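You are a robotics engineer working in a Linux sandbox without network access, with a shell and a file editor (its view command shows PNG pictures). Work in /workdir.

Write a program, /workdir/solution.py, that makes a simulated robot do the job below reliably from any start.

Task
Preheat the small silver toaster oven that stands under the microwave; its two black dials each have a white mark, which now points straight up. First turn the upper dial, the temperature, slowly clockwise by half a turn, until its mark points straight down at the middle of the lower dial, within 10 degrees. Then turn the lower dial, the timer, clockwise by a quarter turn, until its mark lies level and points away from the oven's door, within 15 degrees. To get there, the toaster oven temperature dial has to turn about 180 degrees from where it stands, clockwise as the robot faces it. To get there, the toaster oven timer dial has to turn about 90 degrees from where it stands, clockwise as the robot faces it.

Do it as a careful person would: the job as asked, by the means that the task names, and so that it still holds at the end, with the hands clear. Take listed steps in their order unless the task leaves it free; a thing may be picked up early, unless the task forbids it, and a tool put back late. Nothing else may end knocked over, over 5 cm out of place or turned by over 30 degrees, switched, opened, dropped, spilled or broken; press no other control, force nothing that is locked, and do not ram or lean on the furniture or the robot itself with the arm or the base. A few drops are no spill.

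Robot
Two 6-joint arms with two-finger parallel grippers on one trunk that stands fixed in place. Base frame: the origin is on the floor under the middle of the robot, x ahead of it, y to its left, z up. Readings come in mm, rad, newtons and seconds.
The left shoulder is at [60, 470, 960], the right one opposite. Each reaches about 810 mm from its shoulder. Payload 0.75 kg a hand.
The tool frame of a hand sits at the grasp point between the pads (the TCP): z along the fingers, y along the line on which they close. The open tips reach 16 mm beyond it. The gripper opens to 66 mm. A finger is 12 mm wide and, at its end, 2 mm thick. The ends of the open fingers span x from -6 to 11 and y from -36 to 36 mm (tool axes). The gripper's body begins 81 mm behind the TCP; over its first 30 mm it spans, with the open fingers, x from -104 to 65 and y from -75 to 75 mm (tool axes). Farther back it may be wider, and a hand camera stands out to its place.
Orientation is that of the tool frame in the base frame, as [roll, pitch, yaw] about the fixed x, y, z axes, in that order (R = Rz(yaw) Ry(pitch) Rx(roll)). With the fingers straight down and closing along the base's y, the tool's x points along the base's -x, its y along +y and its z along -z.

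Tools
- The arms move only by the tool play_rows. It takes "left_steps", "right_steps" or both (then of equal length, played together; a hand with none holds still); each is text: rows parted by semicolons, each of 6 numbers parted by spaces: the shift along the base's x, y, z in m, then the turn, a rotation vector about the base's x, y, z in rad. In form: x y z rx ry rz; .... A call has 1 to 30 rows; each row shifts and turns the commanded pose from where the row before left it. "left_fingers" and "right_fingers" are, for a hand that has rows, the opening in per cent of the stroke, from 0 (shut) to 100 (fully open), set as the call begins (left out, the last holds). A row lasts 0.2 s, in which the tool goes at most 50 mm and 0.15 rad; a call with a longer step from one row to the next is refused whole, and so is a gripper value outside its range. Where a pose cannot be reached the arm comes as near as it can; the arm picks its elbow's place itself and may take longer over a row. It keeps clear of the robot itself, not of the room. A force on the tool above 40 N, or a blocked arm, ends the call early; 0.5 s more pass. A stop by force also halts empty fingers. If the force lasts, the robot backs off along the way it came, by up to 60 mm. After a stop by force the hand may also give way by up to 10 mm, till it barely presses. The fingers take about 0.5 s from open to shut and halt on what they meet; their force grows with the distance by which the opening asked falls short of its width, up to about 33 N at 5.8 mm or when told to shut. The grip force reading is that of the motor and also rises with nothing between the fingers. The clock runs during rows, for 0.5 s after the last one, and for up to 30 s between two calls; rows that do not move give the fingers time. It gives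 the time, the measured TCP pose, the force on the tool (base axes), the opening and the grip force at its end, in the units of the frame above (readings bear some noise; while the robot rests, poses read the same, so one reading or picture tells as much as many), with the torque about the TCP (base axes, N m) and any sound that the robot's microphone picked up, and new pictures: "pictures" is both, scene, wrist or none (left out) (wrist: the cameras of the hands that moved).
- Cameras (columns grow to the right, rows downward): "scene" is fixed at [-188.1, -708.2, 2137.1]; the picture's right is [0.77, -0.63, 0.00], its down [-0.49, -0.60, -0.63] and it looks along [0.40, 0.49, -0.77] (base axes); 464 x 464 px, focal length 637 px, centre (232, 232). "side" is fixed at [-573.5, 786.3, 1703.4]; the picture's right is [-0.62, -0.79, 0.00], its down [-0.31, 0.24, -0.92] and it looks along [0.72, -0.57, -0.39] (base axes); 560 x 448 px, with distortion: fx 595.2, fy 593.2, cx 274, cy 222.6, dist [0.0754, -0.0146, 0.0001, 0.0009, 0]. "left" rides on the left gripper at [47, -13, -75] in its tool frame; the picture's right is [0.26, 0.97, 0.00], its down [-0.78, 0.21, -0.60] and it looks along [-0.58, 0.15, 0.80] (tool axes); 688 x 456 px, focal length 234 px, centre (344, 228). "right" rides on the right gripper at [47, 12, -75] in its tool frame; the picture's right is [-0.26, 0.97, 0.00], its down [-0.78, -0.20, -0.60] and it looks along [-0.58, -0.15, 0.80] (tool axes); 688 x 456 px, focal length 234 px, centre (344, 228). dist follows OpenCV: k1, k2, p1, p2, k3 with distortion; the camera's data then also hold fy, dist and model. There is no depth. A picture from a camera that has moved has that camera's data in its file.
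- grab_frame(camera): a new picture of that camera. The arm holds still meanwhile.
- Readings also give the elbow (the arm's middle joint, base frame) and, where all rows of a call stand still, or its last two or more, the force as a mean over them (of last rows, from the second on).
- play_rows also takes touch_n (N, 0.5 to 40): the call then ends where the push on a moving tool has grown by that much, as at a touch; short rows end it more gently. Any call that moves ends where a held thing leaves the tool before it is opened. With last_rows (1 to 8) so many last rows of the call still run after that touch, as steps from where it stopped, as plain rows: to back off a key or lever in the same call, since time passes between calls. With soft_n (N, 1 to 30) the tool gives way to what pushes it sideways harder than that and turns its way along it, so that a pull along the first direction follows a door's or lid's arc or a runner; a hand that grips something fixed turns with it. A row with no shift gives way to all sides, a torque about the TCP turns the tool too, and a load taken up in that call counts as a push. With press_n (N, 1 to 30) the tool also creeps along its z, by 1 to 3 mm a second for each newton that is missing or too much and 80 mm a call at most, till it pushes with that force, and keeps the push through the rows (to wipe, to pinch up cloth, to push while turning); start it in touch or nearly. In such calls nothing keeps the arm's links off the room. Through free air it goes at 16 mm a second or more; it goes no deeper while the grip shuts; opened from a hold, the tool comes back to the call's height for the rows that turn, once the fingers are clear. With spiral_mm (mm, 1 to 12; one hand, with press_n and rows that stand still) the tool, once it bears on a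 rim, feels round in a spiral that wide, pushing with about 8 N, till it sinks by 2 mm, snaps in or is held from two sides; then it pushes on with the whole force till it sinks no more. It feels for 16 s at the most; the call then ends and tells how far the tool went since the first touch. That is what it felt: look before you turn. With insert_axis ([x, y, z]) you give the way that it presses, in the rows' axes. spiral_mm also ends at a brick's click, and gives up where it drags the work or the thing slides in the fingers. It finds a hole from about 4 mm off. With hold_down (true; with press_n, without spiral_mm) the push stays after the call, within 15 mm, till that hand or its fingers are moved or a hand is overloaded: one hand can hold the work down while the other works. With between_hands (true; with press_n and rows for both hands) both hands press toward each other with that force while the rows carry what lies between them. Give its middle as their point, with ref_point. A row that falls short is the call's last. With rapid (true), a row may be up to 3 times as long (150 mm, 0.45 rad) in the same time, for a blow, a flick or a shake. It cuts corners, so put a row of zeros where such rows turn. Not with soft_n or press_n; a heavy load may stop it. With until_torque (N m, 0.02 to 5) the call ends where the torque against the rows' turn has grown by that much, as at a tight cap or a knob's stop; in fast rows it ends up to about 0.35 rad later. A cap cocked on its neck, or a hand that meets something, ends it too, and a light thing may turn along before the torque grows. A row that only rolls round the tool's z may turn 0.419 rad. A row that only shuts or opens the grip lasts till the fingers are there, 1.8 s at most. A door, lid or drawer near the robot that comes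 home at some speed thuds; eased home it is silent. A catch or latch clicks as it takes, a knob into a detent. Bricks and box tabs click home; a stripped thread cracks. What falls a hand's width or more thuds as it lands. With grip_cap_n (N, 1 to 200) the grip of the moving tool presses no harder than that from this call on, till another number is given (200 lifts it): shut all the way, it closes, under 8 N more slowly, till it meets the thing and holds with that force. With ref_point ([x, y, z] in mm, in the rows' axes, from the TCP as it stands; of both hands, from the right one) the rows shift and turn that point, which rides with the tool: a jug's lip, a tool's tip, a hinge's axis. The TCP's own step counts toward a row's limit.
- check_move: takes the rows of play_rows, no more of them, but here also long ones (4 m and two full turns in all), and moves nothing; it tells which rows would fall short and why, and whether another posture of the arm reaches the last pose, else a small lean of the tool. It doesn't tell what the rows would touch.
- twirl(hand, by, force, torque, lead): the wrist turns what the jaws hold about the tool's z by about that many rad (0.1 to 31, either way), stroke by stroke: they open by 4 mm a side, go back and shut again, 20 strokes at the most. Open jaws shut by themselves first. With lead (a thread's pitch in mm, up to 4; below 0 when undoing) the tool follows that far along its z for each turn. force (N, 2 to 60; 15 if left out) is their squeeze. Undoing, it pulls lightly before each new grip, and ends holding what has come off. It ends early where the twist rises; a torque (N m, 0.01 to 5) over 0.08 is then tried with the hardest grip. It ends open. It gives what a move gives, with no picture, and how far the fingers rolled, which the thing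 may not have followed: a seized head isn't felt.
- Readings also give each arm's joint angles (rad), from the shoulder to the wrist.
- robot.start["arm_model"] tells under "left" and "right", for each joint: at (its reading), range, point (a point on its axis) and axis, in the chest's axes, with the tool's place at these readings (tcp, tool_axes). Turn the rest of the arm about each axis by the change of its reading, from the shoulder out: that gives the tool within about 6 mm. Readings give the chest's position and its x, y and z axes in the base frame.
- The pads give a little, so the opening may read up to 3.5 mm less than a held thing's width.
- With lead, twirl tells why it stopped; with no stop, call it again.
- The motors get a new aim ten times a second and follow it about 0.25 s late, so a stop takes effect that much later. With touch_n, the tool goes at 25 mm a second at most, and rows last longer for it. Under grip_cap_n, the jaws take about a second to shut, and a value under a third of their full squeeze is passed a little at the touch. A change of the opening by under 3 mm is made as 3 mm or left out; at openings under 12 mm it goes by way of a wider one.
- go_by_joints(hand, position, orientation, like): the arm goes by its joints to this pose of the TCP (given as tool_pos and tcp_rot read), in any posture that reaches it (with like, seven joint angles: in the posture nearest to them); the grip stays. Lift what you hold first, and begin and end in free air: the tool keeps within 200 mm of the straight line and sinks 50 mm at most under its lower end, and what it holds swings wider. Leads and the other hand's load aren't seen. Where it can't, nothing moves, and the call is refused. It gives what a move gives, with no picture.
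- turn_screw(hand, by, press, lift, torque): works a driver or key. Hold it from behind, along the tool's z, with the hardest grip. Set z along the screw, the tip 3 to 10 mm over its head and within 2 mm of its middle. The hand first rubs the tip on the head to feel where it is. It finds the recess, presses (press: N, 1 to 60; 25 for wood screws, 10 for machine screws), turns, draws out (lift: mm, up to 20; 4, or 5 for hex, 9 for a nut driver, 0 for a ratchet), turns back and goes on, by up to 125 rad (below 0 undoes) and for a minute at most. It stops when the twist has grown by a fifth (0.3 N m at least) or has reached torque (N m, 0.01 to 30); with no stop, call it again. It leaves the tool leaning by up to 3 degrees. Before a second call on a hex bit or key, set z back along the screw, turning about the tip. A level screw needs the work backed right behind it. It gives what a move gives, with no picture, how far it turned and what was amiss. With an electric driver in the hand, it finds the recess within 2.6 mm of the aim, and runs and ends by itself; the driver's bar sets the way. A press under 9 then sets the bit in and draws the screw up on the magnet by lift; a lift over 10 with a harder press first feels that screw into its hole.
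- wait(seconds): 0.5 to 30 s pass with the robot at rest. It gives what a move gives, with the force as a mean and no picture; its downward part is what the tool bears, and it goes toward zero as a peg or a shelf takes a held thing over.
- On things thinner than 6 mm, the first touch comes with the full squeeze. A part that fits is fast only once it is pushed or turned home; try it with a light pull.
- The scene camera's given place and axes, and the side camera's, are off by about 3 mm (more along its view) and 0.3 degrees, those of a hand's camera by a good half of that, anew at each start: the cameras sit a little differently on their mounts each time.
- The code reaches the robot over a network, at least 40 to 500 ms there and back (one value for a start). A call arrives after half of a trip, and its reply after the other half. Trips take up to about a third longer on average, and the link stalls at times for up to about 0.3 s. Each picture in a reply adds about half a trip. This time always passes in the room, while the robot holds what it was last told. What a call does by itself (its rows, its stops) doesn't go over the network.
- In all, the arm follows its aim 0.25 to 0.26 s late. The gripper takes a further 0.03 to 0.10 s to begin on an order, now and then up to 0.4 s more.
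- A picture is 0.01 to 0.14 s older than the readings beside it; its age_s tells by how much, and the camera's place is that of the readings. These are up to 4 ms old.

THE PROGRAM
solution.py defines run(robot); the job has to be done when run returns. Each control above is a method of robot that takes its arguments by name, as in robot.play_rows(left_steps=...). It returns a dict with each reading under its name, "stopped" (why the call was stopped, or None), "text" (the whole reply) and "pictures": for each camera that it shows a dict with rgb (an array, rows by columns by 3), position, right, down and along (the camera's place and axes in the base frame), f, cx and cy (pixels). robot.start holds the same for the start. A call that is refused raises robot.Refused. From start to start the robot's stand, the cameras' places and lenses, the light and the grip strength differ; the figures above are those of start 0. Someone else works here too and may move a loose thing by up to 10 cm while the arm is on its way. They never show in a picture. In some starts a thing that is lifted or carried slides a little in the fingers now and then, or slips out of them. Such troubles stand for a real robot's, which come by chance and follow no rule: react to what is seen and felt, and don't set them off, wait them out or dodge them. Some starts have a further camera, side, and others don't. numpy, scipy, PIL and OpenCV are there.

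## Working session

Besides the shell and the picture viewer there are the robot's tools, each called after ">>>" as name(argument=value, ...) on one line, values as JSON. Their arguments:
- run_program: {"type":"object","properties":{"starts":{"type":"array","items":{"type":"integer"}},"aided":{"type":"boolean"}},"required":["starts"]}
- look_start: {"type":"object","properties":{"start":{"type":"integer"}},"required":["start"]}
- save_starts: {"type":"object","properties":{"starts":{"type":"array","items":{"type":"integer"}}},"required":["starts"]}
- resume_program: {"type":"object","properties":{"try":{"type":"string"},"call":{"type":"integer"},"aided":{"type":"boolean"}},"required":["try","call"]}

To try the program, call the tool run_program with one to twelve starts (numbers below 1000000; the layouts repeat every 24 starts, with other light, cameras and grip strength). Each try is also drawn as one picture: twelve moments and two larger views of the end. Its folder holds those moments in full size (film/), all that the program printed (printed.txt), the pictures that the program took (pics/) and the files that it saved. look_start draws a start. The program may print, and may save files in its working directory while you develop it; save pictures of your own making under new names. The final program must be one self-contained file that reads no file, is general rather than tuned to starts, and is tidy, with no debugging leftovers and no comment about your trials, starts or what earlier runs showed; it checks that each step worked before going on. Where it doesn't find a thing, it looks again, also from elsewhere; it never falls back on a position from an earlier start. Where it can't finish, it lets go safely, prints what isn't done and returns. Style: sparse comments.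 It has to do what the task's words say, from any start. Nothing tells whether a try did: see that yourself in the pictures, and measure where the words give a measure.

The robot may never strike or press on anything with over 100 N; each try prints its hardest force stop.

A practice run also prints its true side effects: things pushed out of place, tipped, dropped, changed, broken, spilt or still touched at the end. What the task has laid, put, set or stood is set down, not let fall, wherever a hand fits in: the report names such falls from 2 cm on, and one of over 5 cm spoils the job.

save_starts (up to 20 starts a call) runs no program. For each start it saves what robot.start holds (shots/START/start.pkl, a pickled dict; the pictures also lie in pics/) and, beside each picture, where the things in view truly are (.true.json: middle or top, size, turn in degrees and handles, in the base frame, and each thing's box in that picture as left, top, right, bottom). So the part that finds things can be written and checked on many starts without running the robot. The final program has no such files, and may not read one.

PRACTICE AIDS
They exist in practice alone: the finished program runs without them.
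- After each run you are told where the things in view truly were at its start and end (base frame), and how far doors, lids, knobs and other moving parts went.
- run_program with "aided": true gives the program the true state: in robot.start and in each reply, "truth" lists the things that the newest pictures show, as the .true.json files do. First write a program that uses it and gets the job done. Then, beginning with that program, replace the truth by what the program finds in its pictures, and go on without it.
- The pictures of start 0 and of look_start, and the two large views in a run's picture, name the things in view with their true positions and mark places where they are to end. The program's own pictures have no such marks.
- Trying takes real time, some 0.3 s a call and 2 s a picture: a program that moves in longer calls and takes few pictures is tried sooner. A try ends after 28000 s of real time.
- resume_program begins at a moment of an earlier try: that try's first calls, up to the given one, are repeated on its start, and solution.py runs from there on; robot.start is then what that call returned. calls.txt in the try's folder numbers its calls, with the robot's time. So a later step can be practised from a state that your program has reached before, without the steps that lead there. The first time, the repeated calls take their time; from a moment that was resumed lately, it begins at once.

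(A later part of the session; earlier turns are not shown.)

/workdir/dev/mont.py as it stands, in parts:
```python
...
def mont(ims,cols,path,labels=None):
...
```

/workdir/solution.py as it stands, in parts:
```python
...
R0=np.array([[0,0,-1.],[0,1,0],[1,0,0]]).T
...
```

View /workdir/pics/a.png

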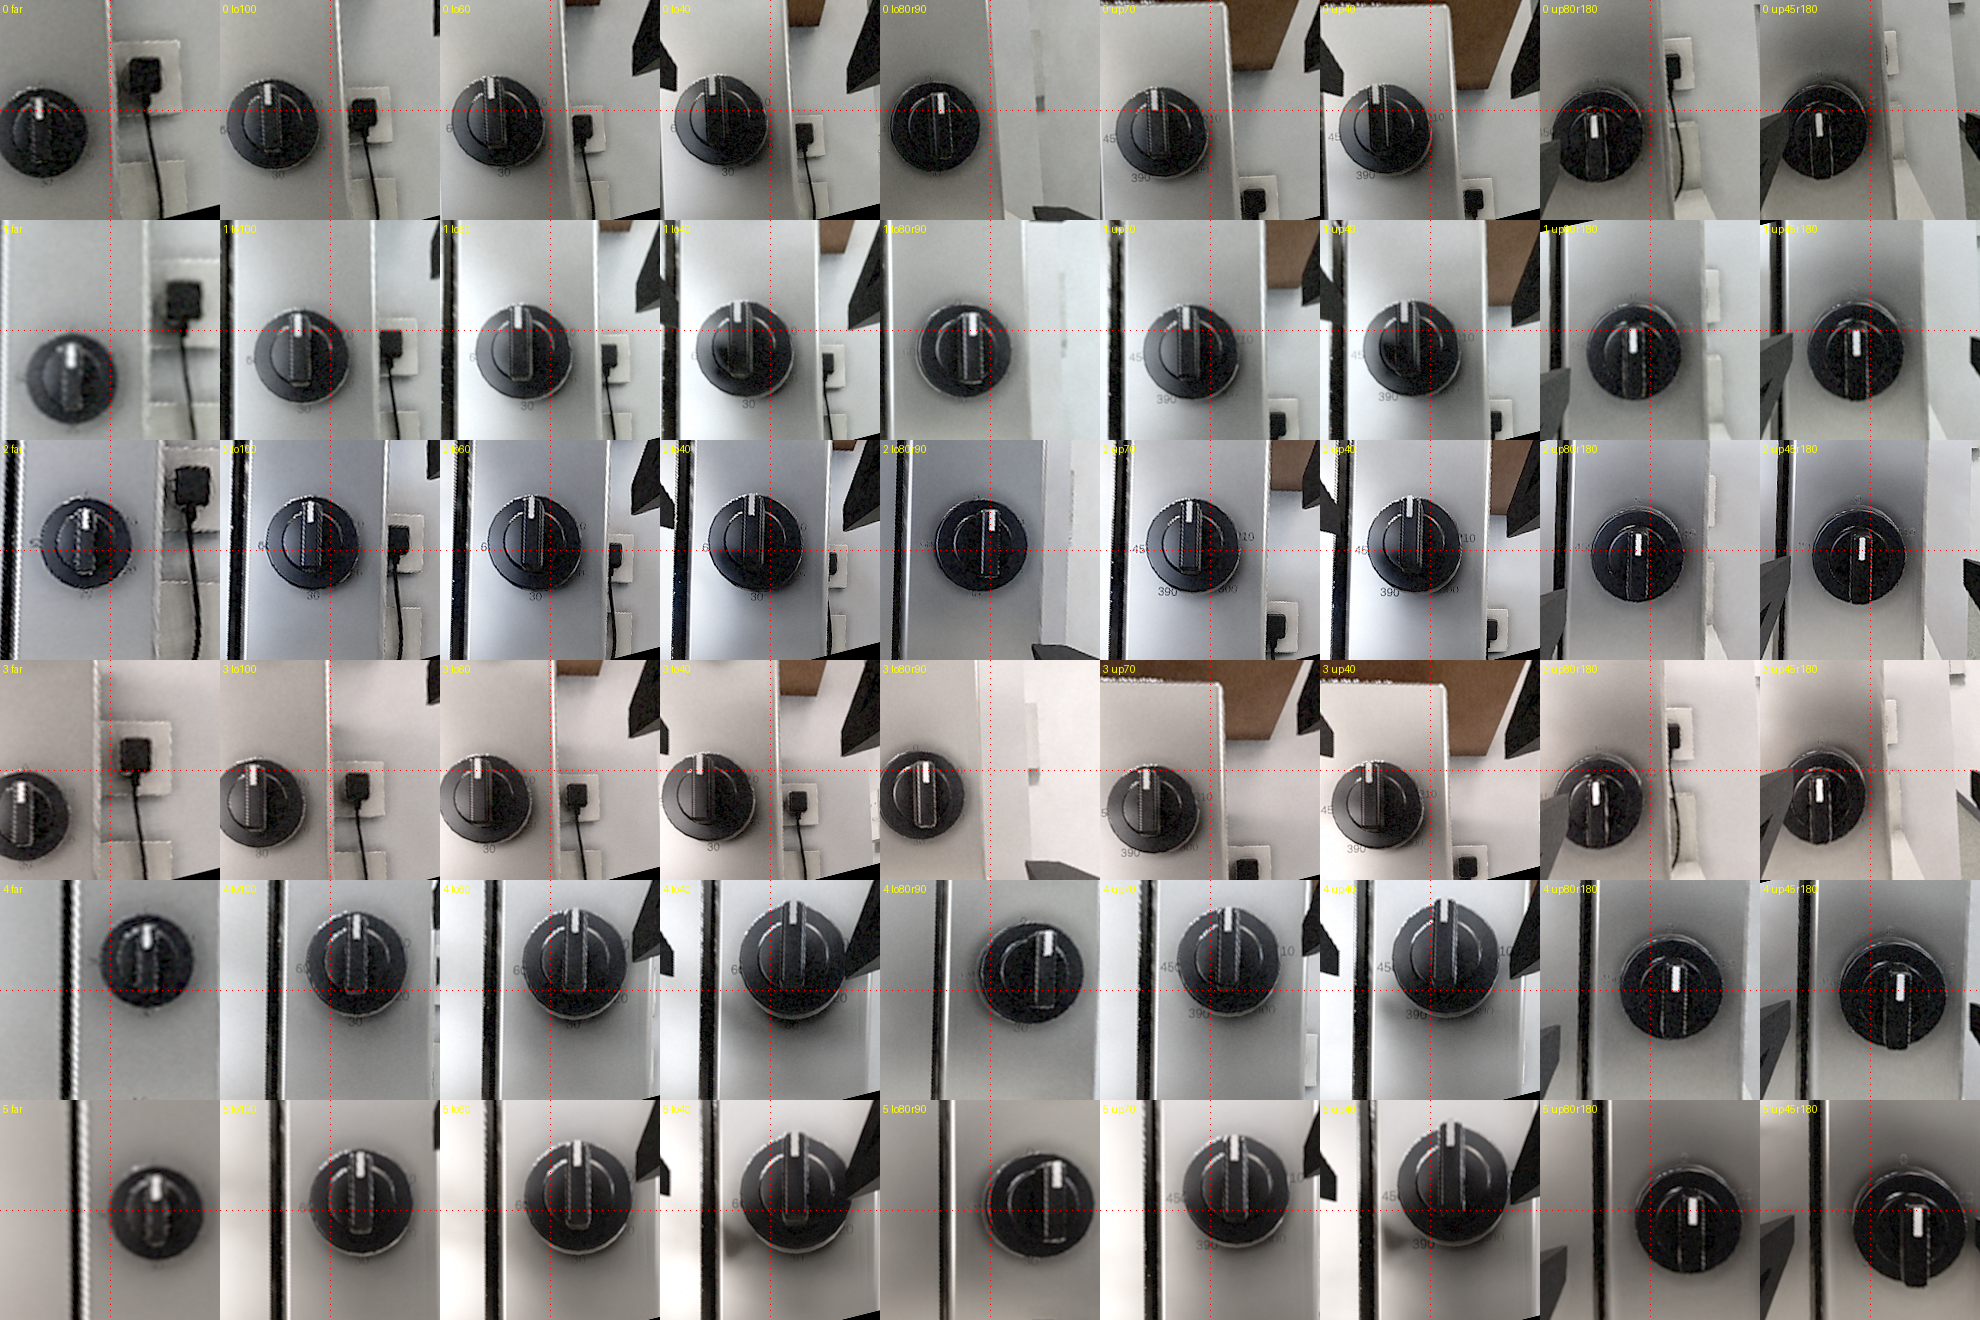

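```bash
cd /workdir; cat > dev/vis.py <<'EOF'
import numpy as np, cv2, pickle
from scipy.ndimage import map_coordinates, maximum_filter
from scipy.optimize import least_squares
from scipy.spatial.transform import Rotation as Rot
G=dict(R=22.5,Rb=22.5,hs=8.,hm=14.,m0=4.5,m1=14.5,mw=1.5)
SP=114.
def project(c,P):
    d=np.asarray(P,float)-c['position']; z=np.maximum(d@c['along'],1.)
    return np.stack([c['cx']-.5+c['f']*(d@c['right'])/z, c['cy']-.5+c['f']*(d@c['down'])/z],-1)
def sample(img,uv):
    return map_coordinates(img,[uv[...,1],uv[...,0]],order=1,mode='constant',cval=np.nan)
def grey(c): return c['rgb'].astype(np.float32).mean(2)

def candidates(c,near=90,far=650):
    L=np.log(cv2.GaussianBlur(grey(c),(0,0),.7)+12)
    out=[]; step=3.
    for d in np.geomspace(near,far,int(np.log(far/near)/.06)):
        n=int(min(1.3*d,450)/step); g=np.arange(-n,n+1)*step
        U,V=np.meshgrid(g,g)
        P=c['position']+np.stack([np.full_like(U,d),-U,-V],-1)
        uv=project(c,P).astype(np.float32)
        W=cv2.remap(L,uv[...,0],uv[...,1],cv2.INTER_LINEAR,borderValue=np.nan)
        W=cv2.blur(np.nan_to_num(W,nan=2.),(2,2)) if 0 else np.nan_to_num(W,nan=2.)
        def at(r,a): return np.roll(W,(-int(round(r*np.sin(a)/step)),-int(round(r*np.cos(a)/step))),(0,1))
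        A=np.arange(16)*np.pi/8
        con=np.sort([np.clip(at(29,a)-at(18,a),-.5,1.) for a in A],0)
        S=con[2:11].mean(0)
        for i,j in np.argwhere((S==maximum_filter(S,9))&(S>.3)): out.append((S[i,j],P[i,j]))
    return sorted(out,key=lambda o:-o[0])
EOF
cat > dev/data.py <<'EOF'
import pickle,numpy as np
def load():
    D=[]
    for k in range(6):
        s,L=pickle.load(open(f'/workdir/runs/004_start{k}/log.pkl','rb'))
        tr={t['name']:t for t in s['truth']}
        up=np.array(tr['toaster oven temperature dial']['pivot'])
        for tag,p,R,o in L:
            if o['pictures']: D.append((k,tag,up,o,o['pictures']['left']))
    for tag,p,R,o in pickle.load(open('/workdir/runs/003_start0/log.pkl','rb')):
        if o['pictures']: D.append((-1,tag,np.array([483,44,1127.]),o,o['pictures']['right']))
    return D
EOF
cat > dev/t1.py <<'EOF'
import sys,time; sys.path.insert(0,'dev')
from vis import *; from data import load; from mont import mont
np.set_printoptions(precision=1,suppress=True,linewidth=200)
D=load(); ims=[]
for k,tag,up,o,c in D:
    if tag in('far','up40') and k>=0:
        t=time.time(); C=candidates(c); im=c['rgb'].copy()
        print(k,tag,round(time.time()-t,2),[(round(float(s),2),(P-up)) for s,P in C[:7]])
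        for s,P in C[:25]:
            cv2.circle(im,tuple(project(c,P).round().astype(int)),3,(255,0,0) if s>.7 else (0,255,0),-1)
        ims.append(im)
mont(ims[::2],3,'pics/a.png')
EOF
python3 dev/t1.py
```

```text
0 far 0.66 [(1.0, array([ -26.9,   29.1, -125.2])), (1.0, array([ -26.9,   29.1, -128.2])), (1.0, array([-10.4,  38.1, -17.2])), (1.0, array([-10.4,  38.1, -20.2])), (1.0, array([-10.4,  35.1, -20.2])), (1.0, array([ -10.4,   35.1, -125.2])), (1.0, array([ -10.4,   32.1, -125.2]))]
0 up40 0.58 [(1.0, array([  1.3,  20.5, -10.7])), (1.0, array([ 8.9, 23.5, -7.7])), (1.0, array([388.7, -51.5, -46.7])), (0.99, array([421.9, -54.5, -49.7])), (0.98, array([-12.7,  14.5, -16.7])), (0.98, array([ -5.9,  14.5, -13.7])), (0.98, array([357.6, -51.5, -49.7]))]
1 far 0.5 [(1.0, array([ -33.9,   16. , -138.3])), (1.0, array([ -11.3,   22. , -138.3])), (1.0, array([ -11.3,   19. , -138.3])), (1.0, array([ -11.3,   16. , -138.3])), (1.0, array([ 12.8,  19. , -18.3])), (1.0, array([  12.8,   22. , -135.3])), (1.0, array([  12.8,   19. , -135.3]))]
1 up40 0.41 [(1.0, array([ -8.1,   1.5, -11.2])), (1.0, array([ -8.1,   7.5, -14.2])), (1.0, array([-0.9,  4.5, -8.2])), (1.0, array([ -0.9,  10.5, -11.2])), (1.0, array([ -0.9,   7.5, -11.2])), (1.0, array([ -0.9,   4.5, -11.2])), (1.0, array([ -0.9,   4.5, -14.2]))]
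2 far 0.34 [(1.0, array([-24.4,   8.2,  -6.8])), (1.0, array([ -24.4,   11.2, -111.8])), (1.0, array([ -24.4,    8.2, -111.8])), (1.0, array([-4.5,  8.2,  5.2])), (1.0, array([-4.5, 11.2,  2.2])), (1.0, array([-4.5,  8.2,  2.2])), (1.0, array([-4.5,  8.2, -3.8]))]
2 up40 0.59 [(1.0, array([-14.6,   5.5,  -4.5])), (1.0, array([-7.8,  5.5,  1.5])), (1.0, array([-7.8,  5.5, -1.5])), (1.0, array([-7.8,  5.5, -4.5])), (1.0, array([-0.6,  5.5,  1.5])), (1.0, array([-0.6,  8.5, -1.5])), (1.0, array([-0.6,  5.5, -1.5]))]
3 far 0.36 [(1.0, array([-107.3,  169.1,  -86.3])), (1.0, array([-107.3,  166.1,  -86.3])), (1.0, array([-27.9,  37.1, -38.3])), (1.0, array([ -27.9,   37.1, -137.3])), (1.0, array([ -11.4,   40.1, -134.3])), (1.0, array([ -11.4,   43.1, -137.3])), (1.0, array([ -11.4,   40.1, -137.3]))]
3 up40 0.31 [(1.0, array([ -8.7,  18.8, -18.4])), (1.0, array([ -1.5,  24.8, -15.4])), (1.0, array([  6.1,  24.8, -15.4])), (1.0, array([  6.1,  24.8, -18.4])), (1.0, array([ 14.3,  27.8, -12.4])), (1.0, array([ 14.3,  27.8, -15.4])), (1.0, array([325.6, -38.2, -66.4]))]
4 far 0.33 [(1.0, array([-55.8, -18.4,  -2.9])), (1.0, array([-34.6, -18.4,   6.1])), (1.0, array([-34.6, -18.4,   3.1])), (1.0, array([ -34.6,  -18.4, -101.9])), (1.0, array([ -34.6,  -18.4, -104.9])), (1.0, array([-12. , -18.4,  18.1])), (1.0, array([-12. , -21.4,  18.1]))]
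4 up40 0.34 [(1.0, array([-20.8,  -9.2,   6.6])), (1.0, array([-14.5,  -9.2,   6.6])), (1.0, array([-14.5,  -9.2,   3.6])), (1.0, array([-7.7, -9.2,  9.6])), (0.96, array([-26.7, -12.2,   0.6])), (0.95, array([-0.5, -9.2, 12.6])), (0.92, array([ 7.1, -6.2, 18.6]))]
5 far 0.37 [(1.0, array([ -35.1,  -23. , -114.8])), (1.0, array([ -35.1,  -23. , -117.8])), (1.0, array([ -12.5,  -20. , -114.8])), (1.0, array([ -12.5,  -23. , -114.8])), (1.0, array([  11.6,  -23. , -111.8])), (1.0, array([-197.1,  133. , -108.8])), (0.99, array([-218.8,  118. , -108.8]))]
5 up40 0.32 [(1.0, array([-15. , -10.7,   1.5])), (0.99, array([-21.3, -13.7,   1.5])), (0.97, array([-27.2, -13.7,   1.5])), (0.91, array([ -8.2, -10.7,   4.5])), (0.88, array([ -1. , -10.7,  13.5])), (0.83, array([  6.6, -10.7,   7.5])), (0.81, array([355.3, 166.3, -88.5]))]
```

View /workdir/pics/a.png

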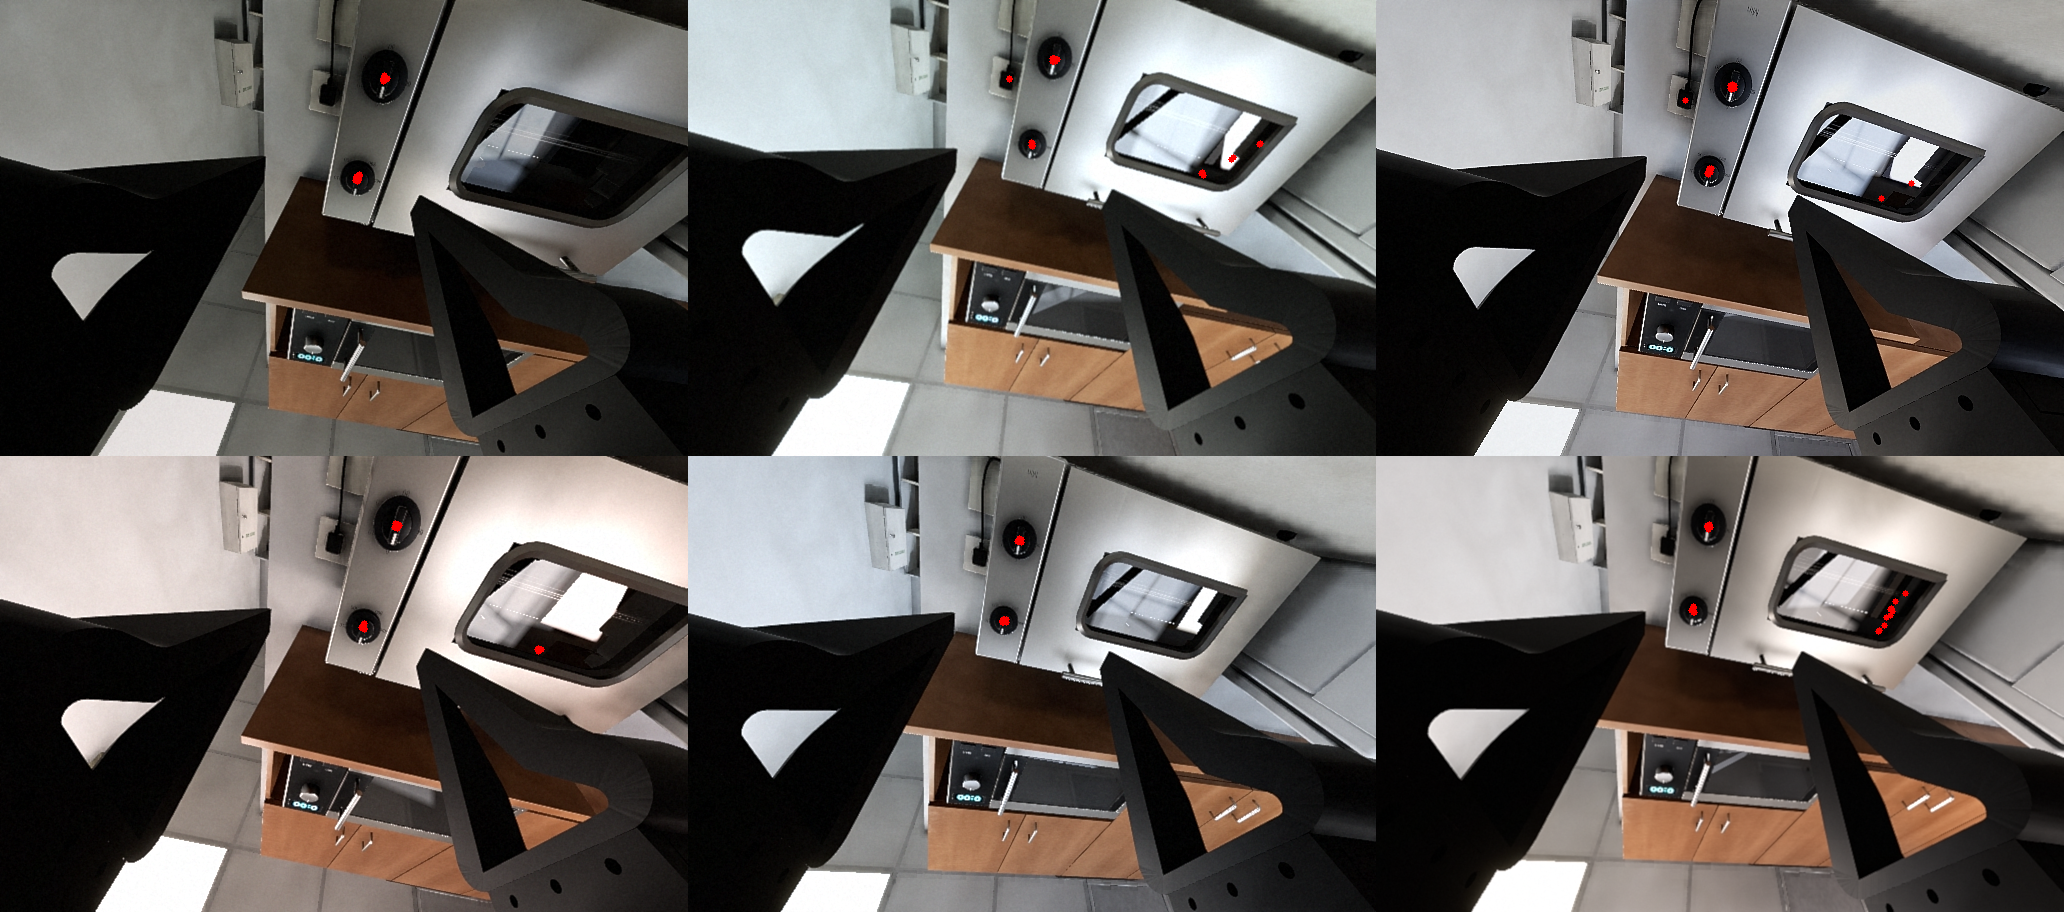

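```bash
cd /workdir; cat >> dev/vis.py <<'EOF'

def radial(a): return np.stack([0*a,-np.sin(a),np.cos(a)],-1)
X=np.array([1.,0,0])
def centre(k): return np.array([0,0,-SP*k])
def markpt(k,a,r,s,G):
    return centre(k)-G['hm']*X+np.multiply.outer(r,radial(np.array(a)))+np.multiply.outer(s,radial(np.array(a+np.pi/2)))
A=np.arange(48)*np.pi/24
def model(ang,near,G,marks):
    P=[];Q=[];kind=[]
    for k in (0,1):
        n=radial(A); b=near[k]
        p=centre(k)+n*np.where(b,G['Rb'],G['R'])[:,None]+np.outer(b,X)*G['hs']
        P.append(p); Q.append(p+radial(A+np.pi/2)*.5); kind+=[(k,int(v)) for v in b]
        if marks[k]:
            t=np.linspace(.15,.85,8); r=G['m0']+t*(G['m1']-G['m0']); o=np.ones(8)
            for sg in(1,-1):
                P.append(markpt(k,ang[k],r,sg*o*G['mw'],G)); Q.append(markpt(k,ang[k],r+sg*.5,sg*o*G['mw'],G)); kind+=[(k,2)]*8
            s=np.array([-.5,0,.5]);o=np.ones(3)
            P.append(markpt(k,ang[k],o*G['m0'],s,G)); Q.append(markpt(k,ang[k],o*G['m0'],s+.5,G)); kind+=[(k,3)]*3
            P.append(markpt(k,ang[k],o*G['m1'],s,G)); Q.append(markpt(k,ang[k],o*G['m1'],s-.5,G)); kind+=[(k,4)]*3
    return np.vstack(P),np.vstack(Q),np.array(kind)
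def measure(c,g,o,R,P,Q,w):
    u=project(c,o+P@R.T); t=project(c,o+Q@R.T)-u; t/=np.linalg.norm(t,axis=1)[:,None]+1e-9
    n=np.stack([t[:,1],-t[:,0]],1)
    s=np.arange(-w-1,w+1.01,.25)
    I=np.mean([sample(g,u[:,None]+n[:,None]*s[:,None]+t[:,None]*e) for e in(-.7,0,.7)],0)
    ok=~np.isnan(I).any(1); I=np.nan_to_num(I)
    d=(I[:,6:]-I[:,:-6]); m=(I[:,6:]+I[:,:-6])/2; s=s[3:-3]
    pk=np.zeros_like(d,bool); pk[:,1:-1]=(d[:,1:-1]>=d[:,:-2])&(d[:,1:-1]>d[:,2:])
    sc=np.where(pk,d/(m+15),0)
    i=np.argmax(sc*(1-.5*(s/(w+1))**2),1); j=np.arange(len(i)); i=np.clip(i,1,len(s)-2)
    a,b,e=d[j,i-1],d[j,i],d[j,i+1]
    off=s[i]+.25*np.clip(.5*(a-e)/np.minimum(a-2*b+e,-1e-6),-1,1)
    st=sc[j,i]*ok
    return u+n*off[:,None],n,st,ok
def scan(c,g,o,R,k,G):
    r,s=np.meshgrid(np.linspace(G['m0']+1.5,G['m1']-1.5,6),[-3,-.7,0,.7,3],indexing='ij')
    aa=np.radians(np.arange(0,360,2.))
    I=np.log(np.nan_to_num(sample(g,project(c,o+np.array([markpt(k,a,r,s,G) for a in aa])@R.T)))+15)
    S=np.sort(I[...,1:4].mean(-1)-np.maximum(I[...,0],I[...,4]),1)[:,:5].mean(1)
    return aa[np.argmax(S)],S.max()
def nearside(c,o,R):
    e=R.T@(c['position']-o)
    return [radial(A)@(e-centre(k))>G['R'] for k in(0,1)]
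def fit(c,o,R,G=G,sig=np.radians(4),wn=.3):
    g=grey(c); R0=R; ang=np.zeros(2); marks=[0,0]; o0=o
    px=c['f']/((o-c['position'])@c['along'])
    for it,w in enumerate((5,3,1.5,1.2,1,.8,.8)):
        if it==3:
            for k in(0,1):
                ang[k],sc=scan(c,g,o,R,k,G); marks[k]=sc>.15
        near=nearside(c,o,R)
        P,Q,kind=model(ang,near,G,marks)
        T,n,st,ok=measure(c,g,o,R,P,Q,max(1.5,w*px))
        W=np.clip((st-.1)/.4,0,1)*np.array([1,wn,1,1,1])[kind[:,1]]
        def res(x,R=R,near=near,T=T,n=n,W=W,G=G,marks=tuple(marks)):
            Rx=Rot.from_rotvec(x[3:6]).as_matrix()@R
            P=model(x[6:],near,G,marks)[0]
            e=((project(c,x[:3]+P@Rx.T)-T)*n).sum(1)
            sc=.5 if it>2 else 1.5
            return np.r_[W*np.sign(e)*np.sqrt(np.log1p((e/sc)**2)),Rot.from_matrix(Rx@R0.T).as_rotvec()/sig,(x[:3]-o0)/50,(x[6:]-ang)*.1]
        r=least_squares(res,np.r_[o,0,0,0,ang],x_scale=[1,1,1,.01,.01,.01,.03,.03],max_nfev=15)
        o=r.x[:3]; Rl=R; R=Rot.from_rotvec(r.x[3:6]).as_matrix()@R; ang=r.x[6:].copy()
    P=model(ang,near,G,marks)[0]; U=project(c,o+P@R.T); e=((T-U)*n).sum(1)
    return dict(o=o,R=R,ang=ang,marks=marks,e=e,W=W,kind=kind,U=U,T=T,n=n,near=near,st=st,ok=ok,cov=np.linalg.inv(r.jac.T@r.jac))
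EOF
cat > dev/t2.py <<'EOF'
import sys,time; sys.path.insert(0,'dev')
from vis import *; from data import load; from mont import mont
np.set_printoptions(precision=1,suppress=True,linewidth=200,formatter={'float':lambda v:'%6.1f'%v})
D=load(); out=[]
def crop(c,f,k,sc=5,h=50):
    u,v=project(c,f['o']+f['R']@centre(k)).round().astype(int)
    M=np.array([[sc,0,-(u-h)*sc],[0,sc,-(v-h)*sc]],float)
    im=cv2.warpAffine((255*(c['rgb']/255.)**.6).astype(np.uint8),M,(2*h*sc,2*h*sc),flags=cv2.INTER_CUBIC)
    for p,kk in zip(f['U'],f['kind']): cv2.circle(im,tuple((M@np.r_[p,1]).round().astype(int)),1,(255,0,0) if kk[1]!=1 else (255,255,0),-1)
    return im
if __name__=='__main__':
  for k,tag,up,o,c in D:
    kk=1 if tag[:2] in('lo','fa') else 0
    C=[P for s,P in candidates(c) if s>.6 and np.linalg.norm(P-up-centre(kk))<55]
    P=np.median(C,0)
    f=fit(c,P-centre(kk),np.eye(3))
    out.append(f)
    print(k,'%9s'%tag,f['o']+f['R']@centre(kk)-up-centre(kk),np.degrees(Rot.from_matrix(f['R']).as_rotvec()),np.degrees((f['ang']+np.pi)%(2*np.pi)-np.pi),[int(m) for m in f['marks']],'%.2f'%np.median(abs(f['e'][f['W']>0])),np.degrees(np.sqrt(np.diag(f['cov'])[3:])))
  pickle.dump(out,open('dev/fits.pkl','wb'))
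EOF
time python3 dev/t2.py
```

```text
0       far [  -2.5   33.9  -11.2] [  -2.7    2.9    3.5] [   1.8    2.1] [1, 1] 0.16 [   0.2    0.4    1.3    2.8    2.3]
0     lo100 [   1.2   29.3   -6.4] [   0.9    2.2    4.4] [ -43.3   -2.8] [1, 1] 0.28 [   0.2    0.3    1.1    2.9    2.1]
0      lo60 [   1.2   27.0   -4.7] [   0.8    1.9    3.2] [ 137.6   -0.8] [1, 1] 0.30 [   0.2    0.2    0.9    2.3    1.8]
0      lo40 [   1.1   25.5   -4.6] [   0.8   -0.8    2.9] [-165.5   -0.7] [1, 1] 0.39 [   0.2    0.3    0.9    2.7    2.0]
0   lo80r90 [   0.2   27.5   -8.4] [  -0.3   -0.7    2.8] [-164.8    1.5] [1, 1] 0.34 [   0.1    0.2    0.8    1.9    1.6]
0      up70 [   1.5   25.3   -9.6] [   0.0    5.4    2.1] [  -0.6    0.0] [1, 0] 0.27 [   4.0    0.7    1.0    4.5  573.0]
0      up40 [   1.4   23.6   -8.5] [  -0.0    1.5    2.5] [  -0.9    0.0] [1, 0] 0.32 [   4.0    1.4    0.8    4.4  573.0]
0  up80r180 [  -1.5   26.1  -12.0] [  -3.3    2.6    3.3] [  -0.3    1.3] [1, 1] 0.27 [   0.1    0.2    0.7    1.7    2.0]
0  up45r180 [  -1.2   24.3   -9.8] [  -3.6    2.6    3.3] [   1.0    1.6] [1, 1] 0.37 [   0.1    0.2    0.6    1.5    1.7]
1       far [  -7.9   18.5  -24.0] [   0.1    2.9    1.5] [   2.1    1.0] [1, 1] 0.23 [   0.2    0.6    1.7    3.7    2.9]
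1     lo100 [  -6.6   13.6  -14.0] [  -0.5    2.1    2.4] [  -2.5   -0.3] [1, 1] 0.17 [   0.1    0.3    0.8    2.0    1.5]
1      lo60 [  18.0   12.4   -5.4] [  -1.7   -7.0    1.1] [-156.3  177.1] [1, 1] 0.46 [   0.2    0.3    1.2    2.7    2.2]
1      lo40 [  15.0   11.7   -3.0] [  -1.1    0.5    4.1] [  -4.0 -179.4] [1, 1] 0.47 [   0.2    0.2    0.9    2.7    1.7]
1   lo80r90 [  -5.4   13.9  -10.2] [  -1.1    1.4    2.2] [   0.6    0.4] [1, 1] 0.23 [   0.1    0.2    0.6    1.4    1.2]
1      up70 [  24.5   11.5   -1.1] [  -0.0   -2.6   -7.0] [  -3.9    0.0] [1, 0] 0.38 [   4.0    3.0    1.4    4.7  573.0]
1      up40 [   8.4    7.6  -11.6] [  -0.0   -2.3    6.2] [   0.5    0.0] [1, 0] 0.30 [   4.0    3.4    1.0    4.3  573.0]
1  up80r180 [  -7.9    8.1   -7.8] [  -0.9    2.3    0.3] [   1.2    0.8] [1, 1] 0.20 [   0.1    0.2    0.6    1.3    1.6]
1  up45r180 [  -7.8    7.7   -6.5] [  -1.0    2.3    0.1] [   1.1    0.9] [1, 1] 0.31 [   0.1    0.2    0.5    1.2    1.5]
2       far [  -6.8   11.9    3.0] [   1.7    1.1    1.6] [  -0.4    0.8] [1, 1] 0.19 [   0.1    0.5    1.5    3.2    2.7]
2     lo100 [  -4.7    8.6    2.5] [   1.5    0.1    1.2] [   1.0    0.9] [1, 1] 0.34 [   0.1    0.2    0.9    2.5    1.8]
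2      lo60 [  -3.6    7.9    2.9] [   1.4   -0.4    0.1] [   5.2    2.9] [1, 1] 0.37 [   0.1    0.2    0.7    2.4    1.7]
2      lo40 [  -4.1    6.9    2.4] [   1.6   -0.3    2.4] [  -2.3   -2.2] [1, 1] 0.38 [   0.1    0.1    0.6    2.0    1.3]
2   lo80r90 [  -3.8    5.4    2.3] [   1.4   -0.3    1.4] [   2.1    1.6] [1, 1] 0.39 [   0.1    0.2    0.7    1.8    1.6]
2      up70 [  -3.7    8.7    1.9] [   0.0    2.8   -0.1] [   5.3    0.0] [1, 0] 0.28 [   4.0    0.8    1.0    4.5  573.0]
2      up40 [  -3.4    8.0    2.5] [  -0.0    4.4    0.3] [   5.1    0.0] [1, 0] 0.39 [   4.0    0.5    0.8    4.3  573.0]
2  up80r180 [  -3.9    6.7   -1.3] [   1.4    0.3    0.5] [   1.3    1.5] [1, 1] 0.29 [   0.1    0.2    0.7    1.5    1.9]
2  up45r180 [  -4.0    6.1   -1.3] [   1.5    0.4    0.5] [   3.7    2.4] [1, 1] 0.29 [   0.1    0.1    0.6    1.2    1.7]
3       far [  -1.3   43.3  -22.6] [  -0.2    4.2    4.4] [   1.8    2.3] [1, 1] 0.13 [   0.2    0.4    1.2    2.7    2.3]
3     lo100 [   1.6   36.7  -16.0] [  -0.9    3.2    4.4] [   1.1    1.9] [1, 1] 0.20 [   0.1    0.2    0.8    2.1    1.8]
3      lo60 [   2.7   34.1  -13.7] [   3.5    1.2    4.3] [ 146.8   -2.2] [1, 1] 0.30 [   0.2    0.3    0.7    2.2    1.5]
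3      lo40 [  28.8   40.0   -2.3] [  -0.6   -5.7   -2.8] [ 136.0   -0.1] [0, 1] 0.35 [   0.2    0.3    1.1  573.0    2.3]
3   lo80r90 [   1.5   34.6  -12.2] [  -1.1    3.1    6.4] [  -1.2   -0.8] [1, 1] 0.33 [   0.1    0.2    0.6    1.4    1.3]
3      up70 [   3.6   30.2  -18.6] [   0.0    3.6    4.1] [  -0.1    0.0] [1, 0] 0.26 [   4.0    1.8    1.0    4.5  573.0]
3      up40 [   3.0   27.9  -16.2] [   0.0    4.1    3.2] [  -0.0    0.0] [1, 0] 0.40 [   4.0    1.3    0.9    4.4  573.0]
3  up80r180 [   0.1   26.2  -16.1] [  -1.3    3.8    3.7] [   0.7    0.0] [1, 1] 0.18 [   0.1    0.2    0.7    1.4    1.7]
3  up45r180 [   2.2   24.8  -14.6] [  -1.6    4.3    3.4] [   0.5    0.8] [1, 1] 0.31 [   0.1    0.2    0.5    1.4    1.6]
4       far [ -19.6  -17.7   12.7] [   0.5   -0.8   -2.3] [  -0.3    0.9] [1, 1] 0.17 [   0.1    0.6    1.6    3.4    2.7]
4     lo100 [ -18.5  -12.6    7.5] [   1.3   -1.7   -0.7] [  -2.5   -0.7] [1, 1] 0.33 [   0.1    0.2    0.8    2.1    1.6]
4      lo60 [ -18.8  -11.6    5.6] [   1.4   -1.6   -1.3] [  -1.0   -1.2] [1, 1] 0.36 [   0.1    0.1    0.6    1.7    1.3]
4      lo40 [  -9.6  -11.1    4.1] [  -0.5    6.1   -3.0] [  76.0   34.9] [0, 1] 0.54 [   0.3    0.2    1.2  573.0    3.0]
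4   lo80r90 [ -16.6  -14.1    6.8] [   0.1    1.7   -0.4] [-160.7    1.3] [1, 1] 0.27 [   0.2    0.2    0.6    1.7    1.5]
4      up70 [ -18.0   -9.0    8.4] [   0.0    2.6   -2.1] [   5.0    0.0] [1, 0] 0.34 [   4.0    0.6    0.9    4.4  573.0]
4      up40 [   1.4  -12.1   15.3] [   0.0    0.4    2.4] [-178.9    0.0] [1, 0] 0.38 [   4.0    1.0    1.0    4.4  573.0]
4  up80r180 [ -18.6   -8.3    6.9] [   1.3   -1.8   -0.7] [   1.2    0.9] [1, 1] 0.20 [   0.1    0.2    0.6    1.3    1.6]
4  up45r180 [ -18.2   -7.9    5.6] [   1.5   -1.7   -0.9] [   2.4    1.9] [1, 1] 0.25 [   0.1    0.1    0.5    1.1    1.5]
5       far [ -21.0  -22.2   -2.6] [  -0.5    0.3   -2.5] [   0.2    1.0] [1, 1] 0.23 [   0.1    0.7    1.7    3.5    2.7]
5     lo100 [ -23.0  -14.7   -2.1] [  -0.1   -0.2   -2.0] [  -0.8    0.4] [1, 1] 0.21 [   0.1    0.2    0.7    1.9    1.4]
5      lo60 [ -22.7  -13.1   -0.7] [   0.5    4.9   -2.7] [  13.8    1.5] [1, 1] 0.40 [   0.2    0.2    0.7    2.4    1.7]
5      lo40 [  -6.1  -14.4    1.6] [  -0.0    1.7    2.6] [  56.0   10.6] [0, 1] 0.62 [   0.3    0.3    1.1  573.0    2.1]
5   lo80r90 [ -20.6  -16.0    0.3] [  -1.1   -1.6   -1.6] [   2.7    0.2] [1, 1] 0.19 [   0.2    0.2    0.6    1.8    1.5]
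5      up70 [ -22.9  -12.8    1.6] [  -0.0    0.3   -1.7] [  -0.4    0.0] [1, 0] 0.31 [   4.0    2.1    0.8    4.3  573.0]
5      up40 [  -1.5   -6.0   11.6] [  -0.0   -2.1    0.1] [-179.4    0.0] [1, 0] 0.53 [   4.0    1.4    1.0    4.4  573.0]
5  up80r180 [ -22.3  -15.3    2.8] [  -0.3   -0.8   -2.3] [   1.1    0.5] [1, 1] 0.21 [   0.1    0.2    0.5    1.2    1.6]
5  up45r180 [ -22.4  -14.0    2.6] [  -0.1   -0.8   -2.2] [   1.7    1.3] [1, 1] 0.24 [   0.1    0.1    0.4    1.1    1.4]
-1       far [ -14.5    3.8    7.7] [   2.4   -0.6    0.1] [   0.9    0.7] [1, 1] 0.19 [   0.2    0.4    1.0    2.5    2.1]
-1     lo150 [ -13.5    3.2    4.9] [   2.4   -1.1    1.3] [  -1.5   -0.3] [1, 1] 0.19 [   0.1    0.4    1.0    2.6    2.0]
-1     lo100 [ -14.0    3.0    3.8] [   2.3   -1.0    0.7] [  -0.2    1.1] [1, 1] 0.24 [   0.1    0.2    0.7    2.1    1.5]
-1      lo60 [ -14.3    2.8    3.1] [   2.3   -1.1    0.8] [  -1.7    0.8] [1, 1] 0.28 [   0.1    0.2    0.6    1.8    1.3]
-1      lo35 [   1.1    2.7    2.6] [   0.2    3.7    2.0] [   8.0  -14.4] [0, 1] 0.88 [   0.3    0.3    1.1  573.0    2.3]
-1     up100 [ -15.0    1.0    3.2] [   2.3   -0.3    0.3] [   0.7    0.8] [1, 1] 0.25 [   0.3    1.5    1.0    2.1    2.0]
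-1      up60 [  -9.4    1.0    7.1] [  -0.0    2.0    1.0] [   0.6    0.0] [1, 0] 0.27 [   4.0    0.6    0.8    4.4  573.0]
-1      up35 [  15.2    3.9   10.5] [   0.0    1.8    2.4] [   3.8    0.0] [1, 0] 0.17 [   4.0    1.9    1.4    4.4  573.0]
-1   up60r90 [  -7.0   -0.7    3.6] [   1.1   -2.1   -1.6] [ -18.0 -150.0] [0, 0] 0.58 [   0.3    0.5    1.8  573.0  573.0]
-1  up60r180 [ -13.8    2.9    4.4] [   2.0   -0.7   -0.3] [   3.3    1.2] [1, 1] 0.37 [   0.1    0.1    0.6    1.1    1.5]
-1  up35r180 [ -14.6    2.7    4.6] [   2.2   -1.0   -0.1] [  -0.7    0.5] [1, 1] 0.27 [   0.1    0.1    0.4    1.0    1.4]
-1 up120r180 [ -13.3    2.8    5.2] [   2.1   -0.7    0.1] [   2.3    0.6] [1, 1] 0.25 [   0.1    0.2    0.8    1.4    1.8]
real	1m0.263s
user	0m58.757s
sys	0m1.593s
```

```bash
cd /workdir; cat > dev/t3.py <<'EOF'
import sys,time; sys.path.insert(0,'dev')
import vis
from vis import *; from data import load; from mont import mont; from t2 import crop
np.set_printoptions(precision=1,suppress=True,linewidth=200,formatter={'float':lambda v:'%6.1f'%v})
D=load(); F=pickle.load(open('dev/fits.pkl','rb'))
good={}
for (k,tag,up,o,c),f in zip(D,F):
    if tag in('up80r180','up120r180'): good[k]=f
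def fit2(c,o,R,G,ws,wn=.3):
    g=grey(c); R0=R; ang=np.zeros(2); marks=[1,1]
    px=c['f']/((o-c['position'])@c['along'])
    for it,w in enumerate(ws):
        marks=[it>1]*2
        near=nearside(c,o,R); P,Q,kind=model(ang,near,G,marks)
        T,n,st,ok=measure(c,g,o,R,P,Q,max(1.5,w*px))
        W=np.clip((st-.1)/.4,0,1)*np.array([1,wn,1,1,1])[kind[:,1]]
        def res(x):
            Rx=Rot.from_rotvec(x[3:6]).as_matrix()@R
            e=((project(c,x[:3]+P@Rx.T)-T)*n).sum(1); sc=.5 if it>2 else 1.5
            return np.r_[W*np.sign(e)*np.sqrt(np.log1p((e/sc)**2)),Rot.from_matrix(Rx@R0.T).as_rotvec()/np.radians(1 if it<3 else 4)]
        r=least_squares(res,np.r_[o,0,0,0],x_scale=[1,1,1,.01,.01,.01],max_nfev=15)
        o=r.x[:3]; R=Rot.from_rotvec(r.x[3:6]).as_matrix()@R
    U=project(c,o+P@R.T); e=((T-U)*n).sum(1)
    return dict(o=o,R=R,e=e,W=W,kind=kind,U=U,T=T,n=n,near=near,st=st,marks=marks)
use=[i for i,d in enumerate(D) if d[1] not in('far','up70','up40','up60','up35','up60r90','up100')]
Fs={}
for i in use:
    k,tag,up,o,c=D[i]; gf=good[k]
    best=None
    for dy in (0,4,8,-4):
        f=fit2(c,gf['o']+[0,dy,0],gf['R'],G,(6,4,2,1.5,1,.8))
        sc=(f['W']*np.exp(-f['e']**2)).sum()
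        if best is None or sc>best[0]: best=(sc,f)
    Fs[i]=best[1]
keys=list(G)
for rnd in range(4):
    def res(x):
        Gx=dict(zip(keys,x[:7])); out=[]
        for j,i in enumerate(use):
            f=Fs[i]; y=x[7+6*j:13+6*j]; c=D[i][4]
            P=model(np.zeros(2),f['near'],Gx,[1,1])[0]
            e=((project(c,f['o']+y[:3]+P@(Rot.from_rotvec(y[3:]/100).as_matrix()@f['R']).T)-f['T'])*f['n']).sum(1)
            out.append(f['W']*e)
        return np.concatenate(out)
    from scipy.sparse import lil_matrix
    m=len(Fs[use[0]]['e']); S=lil_matrix((m*len(use),7+6*len(use))); S[:,:7]=1
    for j in range(len(use)): S[m*j:m*j+m,7+6*j:13+6*j]=1
    r=least_squares(res,np.r_[[G[k] for k in keys],np.zeros(6*len(use))],jac_sparsity=S,loss='cauchy',f_scale=.4,max_nfev=40)
    G.update(zip(keys,r.x[:7])); print({k:round(float(v),2) for k,v in G.items()},r.cost)
    for j,i in enumerate(use):
        f=Fs[i]; y=r.x[7+6*j:13+6*j]
        Fs[i]=fit2(D[i][4],f['o']+y[:3],Rot.from_rotvec(y[3:]/100).as_matrix()@f['R'],G,(1,1,1,.8,.8))
ims=[]
for i in use:
    k,tag,up,o,c=D[i]; f=Fs[i]
    print(k,'%9s'%tag,f['o']-up,np.degrees(Rot.from_matrix(f['R']).as_rotvec()),'%.2f'%np.median(abs(f['e'][f['W']>0])))
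    if k in(0,4) and tag in('lo60','lo40','lo80r90','up45r180'): ims+=[crop(c,f,0,4,60),crop(c,f,1,4,60)]
mont(ims,4,'pics/a.png')
pickle.dump(Fs,open('dev/fits2.pkl','wb'))
EOF
time python3 dev/t3.py
```

```text
{'R': 22.51, 'Rb': 22.13, 'hs': 9.53, 'hm': 14.56, 'm0': 5.09, 'm1': 14.84, 'mw': 1.27} 113.75892534632493
{'R': 22.48, 'Rb': 21.97, 'hs': 9.93, 'hm': 14.95, 'm0': 5.5, 'm1': 14.98, 'mw': 1.27} 114.12537123409713
{'R': 22.45, 'Rb': 21.92, 'hs': 10.02, 'hm': 15.02, 'm0': 5.56, 'm1': 15.03, 'mw': 1.27} 114.52295395277137
{'R': 22.44, 'Rb': 21.89, 'hs': 10.08, 'hm': 15.04, 'm0': 5.57, 'm1': 15.04, 'mw': 1.26} 114.30188022640627
0     lo100 [   3.5   35.1   -6.9] [  -3.1    1.8    4.9] 0.15
0      lo60 [   3.4   33.1   -5.4] [  -3.3    1.7    4.9] 0.16
0      lo40 [   3.5   31.9   -4.7] [  -3.4    1.7    4.8] 0.17
0   lo80r90 [   3.2   34.3   -8.4] [  -3.4    2.0    4.6] 0.33
0  up80r180 [  -1.5   26.2  -12.2] [  -3.4    2.5    3.9] 0.17
0  up45r180 [  -0.9   24.2  -10.1] [  -3.6    2.6    4.0] 0.19
1     lo100 [  -3.1   14.7  -14.4] [  -0.7    2.5    2.2] 0.23
1      lo60 [  -2.9   13.8  -12.3] [  -0.7    2.0    2.2] 0.22
1      lo40 [  -2.8   13.5  -11.3] [  -0.9    2.1    2.1] 0.21
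1   lo80r90 [  -2.9   16.2  -10.3] [  -0.9    1.8    1.8] 0.24
1  up80r180 [  -7.8    8.0   -8.1] [  -0.9    2.3    0.8] 0.19
1  up45r180 [  -7.8    7.6   -6.7] [  -1.0    2.3    0.4] 0.18
2     lo100 [  -4.7    5.5    2.2] [   1.5    0.2    2.0] 0.21
2      lo60 [  -4.4    4.5    2.6] [   1.6   -0.2    2.2] 0.24
2      lo40 [  -4.6    3.9    2.4] [   1.5   -0.3    2.2] 0.25
2   lo80r90 [  -4.6    2.6    2.2] [   1.5   -0.3    1.4] 0.28
2  up80r180 [  -4.1    6.5   -1.4] [   1.5    0.2    1.3] 0.18
2  up45r180 [  -3.9    6.0   -1.5] [   1.5    0.3    1.2] 0.23
3     lo100 [   7.7   38.5  -16.3] [  -0.9    3.2    5.7] 0.12
3      lo60 [   7.7   36.1  -13.9] [  -1.1    2.9    5.8] 0.17
3      lo40 [   7.9   34.9  -12.7] [  -1.3    3.0    5.8] 0.15
3   lo80r90 [   7.4   37.3  -12.5] [  -1.2    2.9    5.3] 0.19
3  up80r180 [   0.0   26.2  -16.3] [  -1.3    3.7    4.1] 0.18
3  up45r180 [   2.1   24.7  -14.7] [  -1.6    4.2    3.7] 0.14
4     lo100 [ -22.3  -15.0    7.0] [   1.2   -1.6   -1.4] 0.16
4      lo60 [ -22.2  -14.3    5.5] [   1.4   -1.5   -1.4] 0.20
4      lo40 [ -22.4  -13.7    5.3] [   1.4   -1.6   -1.2] 0.21
4   lo80r90 [ -22.0  -14.9    6.0] [   1.1   -1.9   -1.4] 0.17
4  up80r180 [ -18.9   -8.3    6.9] [   1.3   -1.9   -0.7] 0.11
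4  up45r180 [ -18.5   -7.9    5.6] [   1.5   -1.8   -0.7] 0.12
5     lo100 [ -23.5  -14.3   -2.2] [  -0.2    0.0   -2.0] 0.19
5      lo60 [ -23.6  -13.0   -1.8] [  -0.1   -0.2   -2.0] 0.16
5      lo40 [ -24.0  -12.1   -1.8] [  -0.1   -0.2   -2.2] 0.19
5   lo80r90 [ -24.1  -13.7    0.3] [  -0.5   -0.8   -2.2] 0.18
5  up80r180 [ -22.6  -15.3    2.7] [  -0.2   -0.9   -2.3] 0.20
5  up45r180 [ -22.7  -13.9    2.6] [  -0.1   -0.9   -2.3] 0.15
-1     lo150 [ -16.0   -1.5    4.6] [   2.4   -0.8    0.8] 0.18
-1     lo100 [ -16.0   -1.7    3.7] [   2.3   -1.0    0.8] 0.14
-1      lo60 [ -16.5   -1.7    2.9] [   2.2   -0.9    0.5] 0.19
-1      lo35 [ -16.3   -1.7    2.3] [   2.2   -0.8    0.5] 0.21
-1  up60r180 [ -14.5    2.5    4.4] [   2.2   -1.1    0.7] 0.20
-1  up35r180 [ -14.8    2.6    4.5] [   2.2   -1.1    0.4] 0.17
-1 up120r180 [ -13.4    2.6    5.1] [   2.2   -0.8    0.8] 0.17
real	1m23.147s
user	1m22.942s
sys	0m0.345s
```

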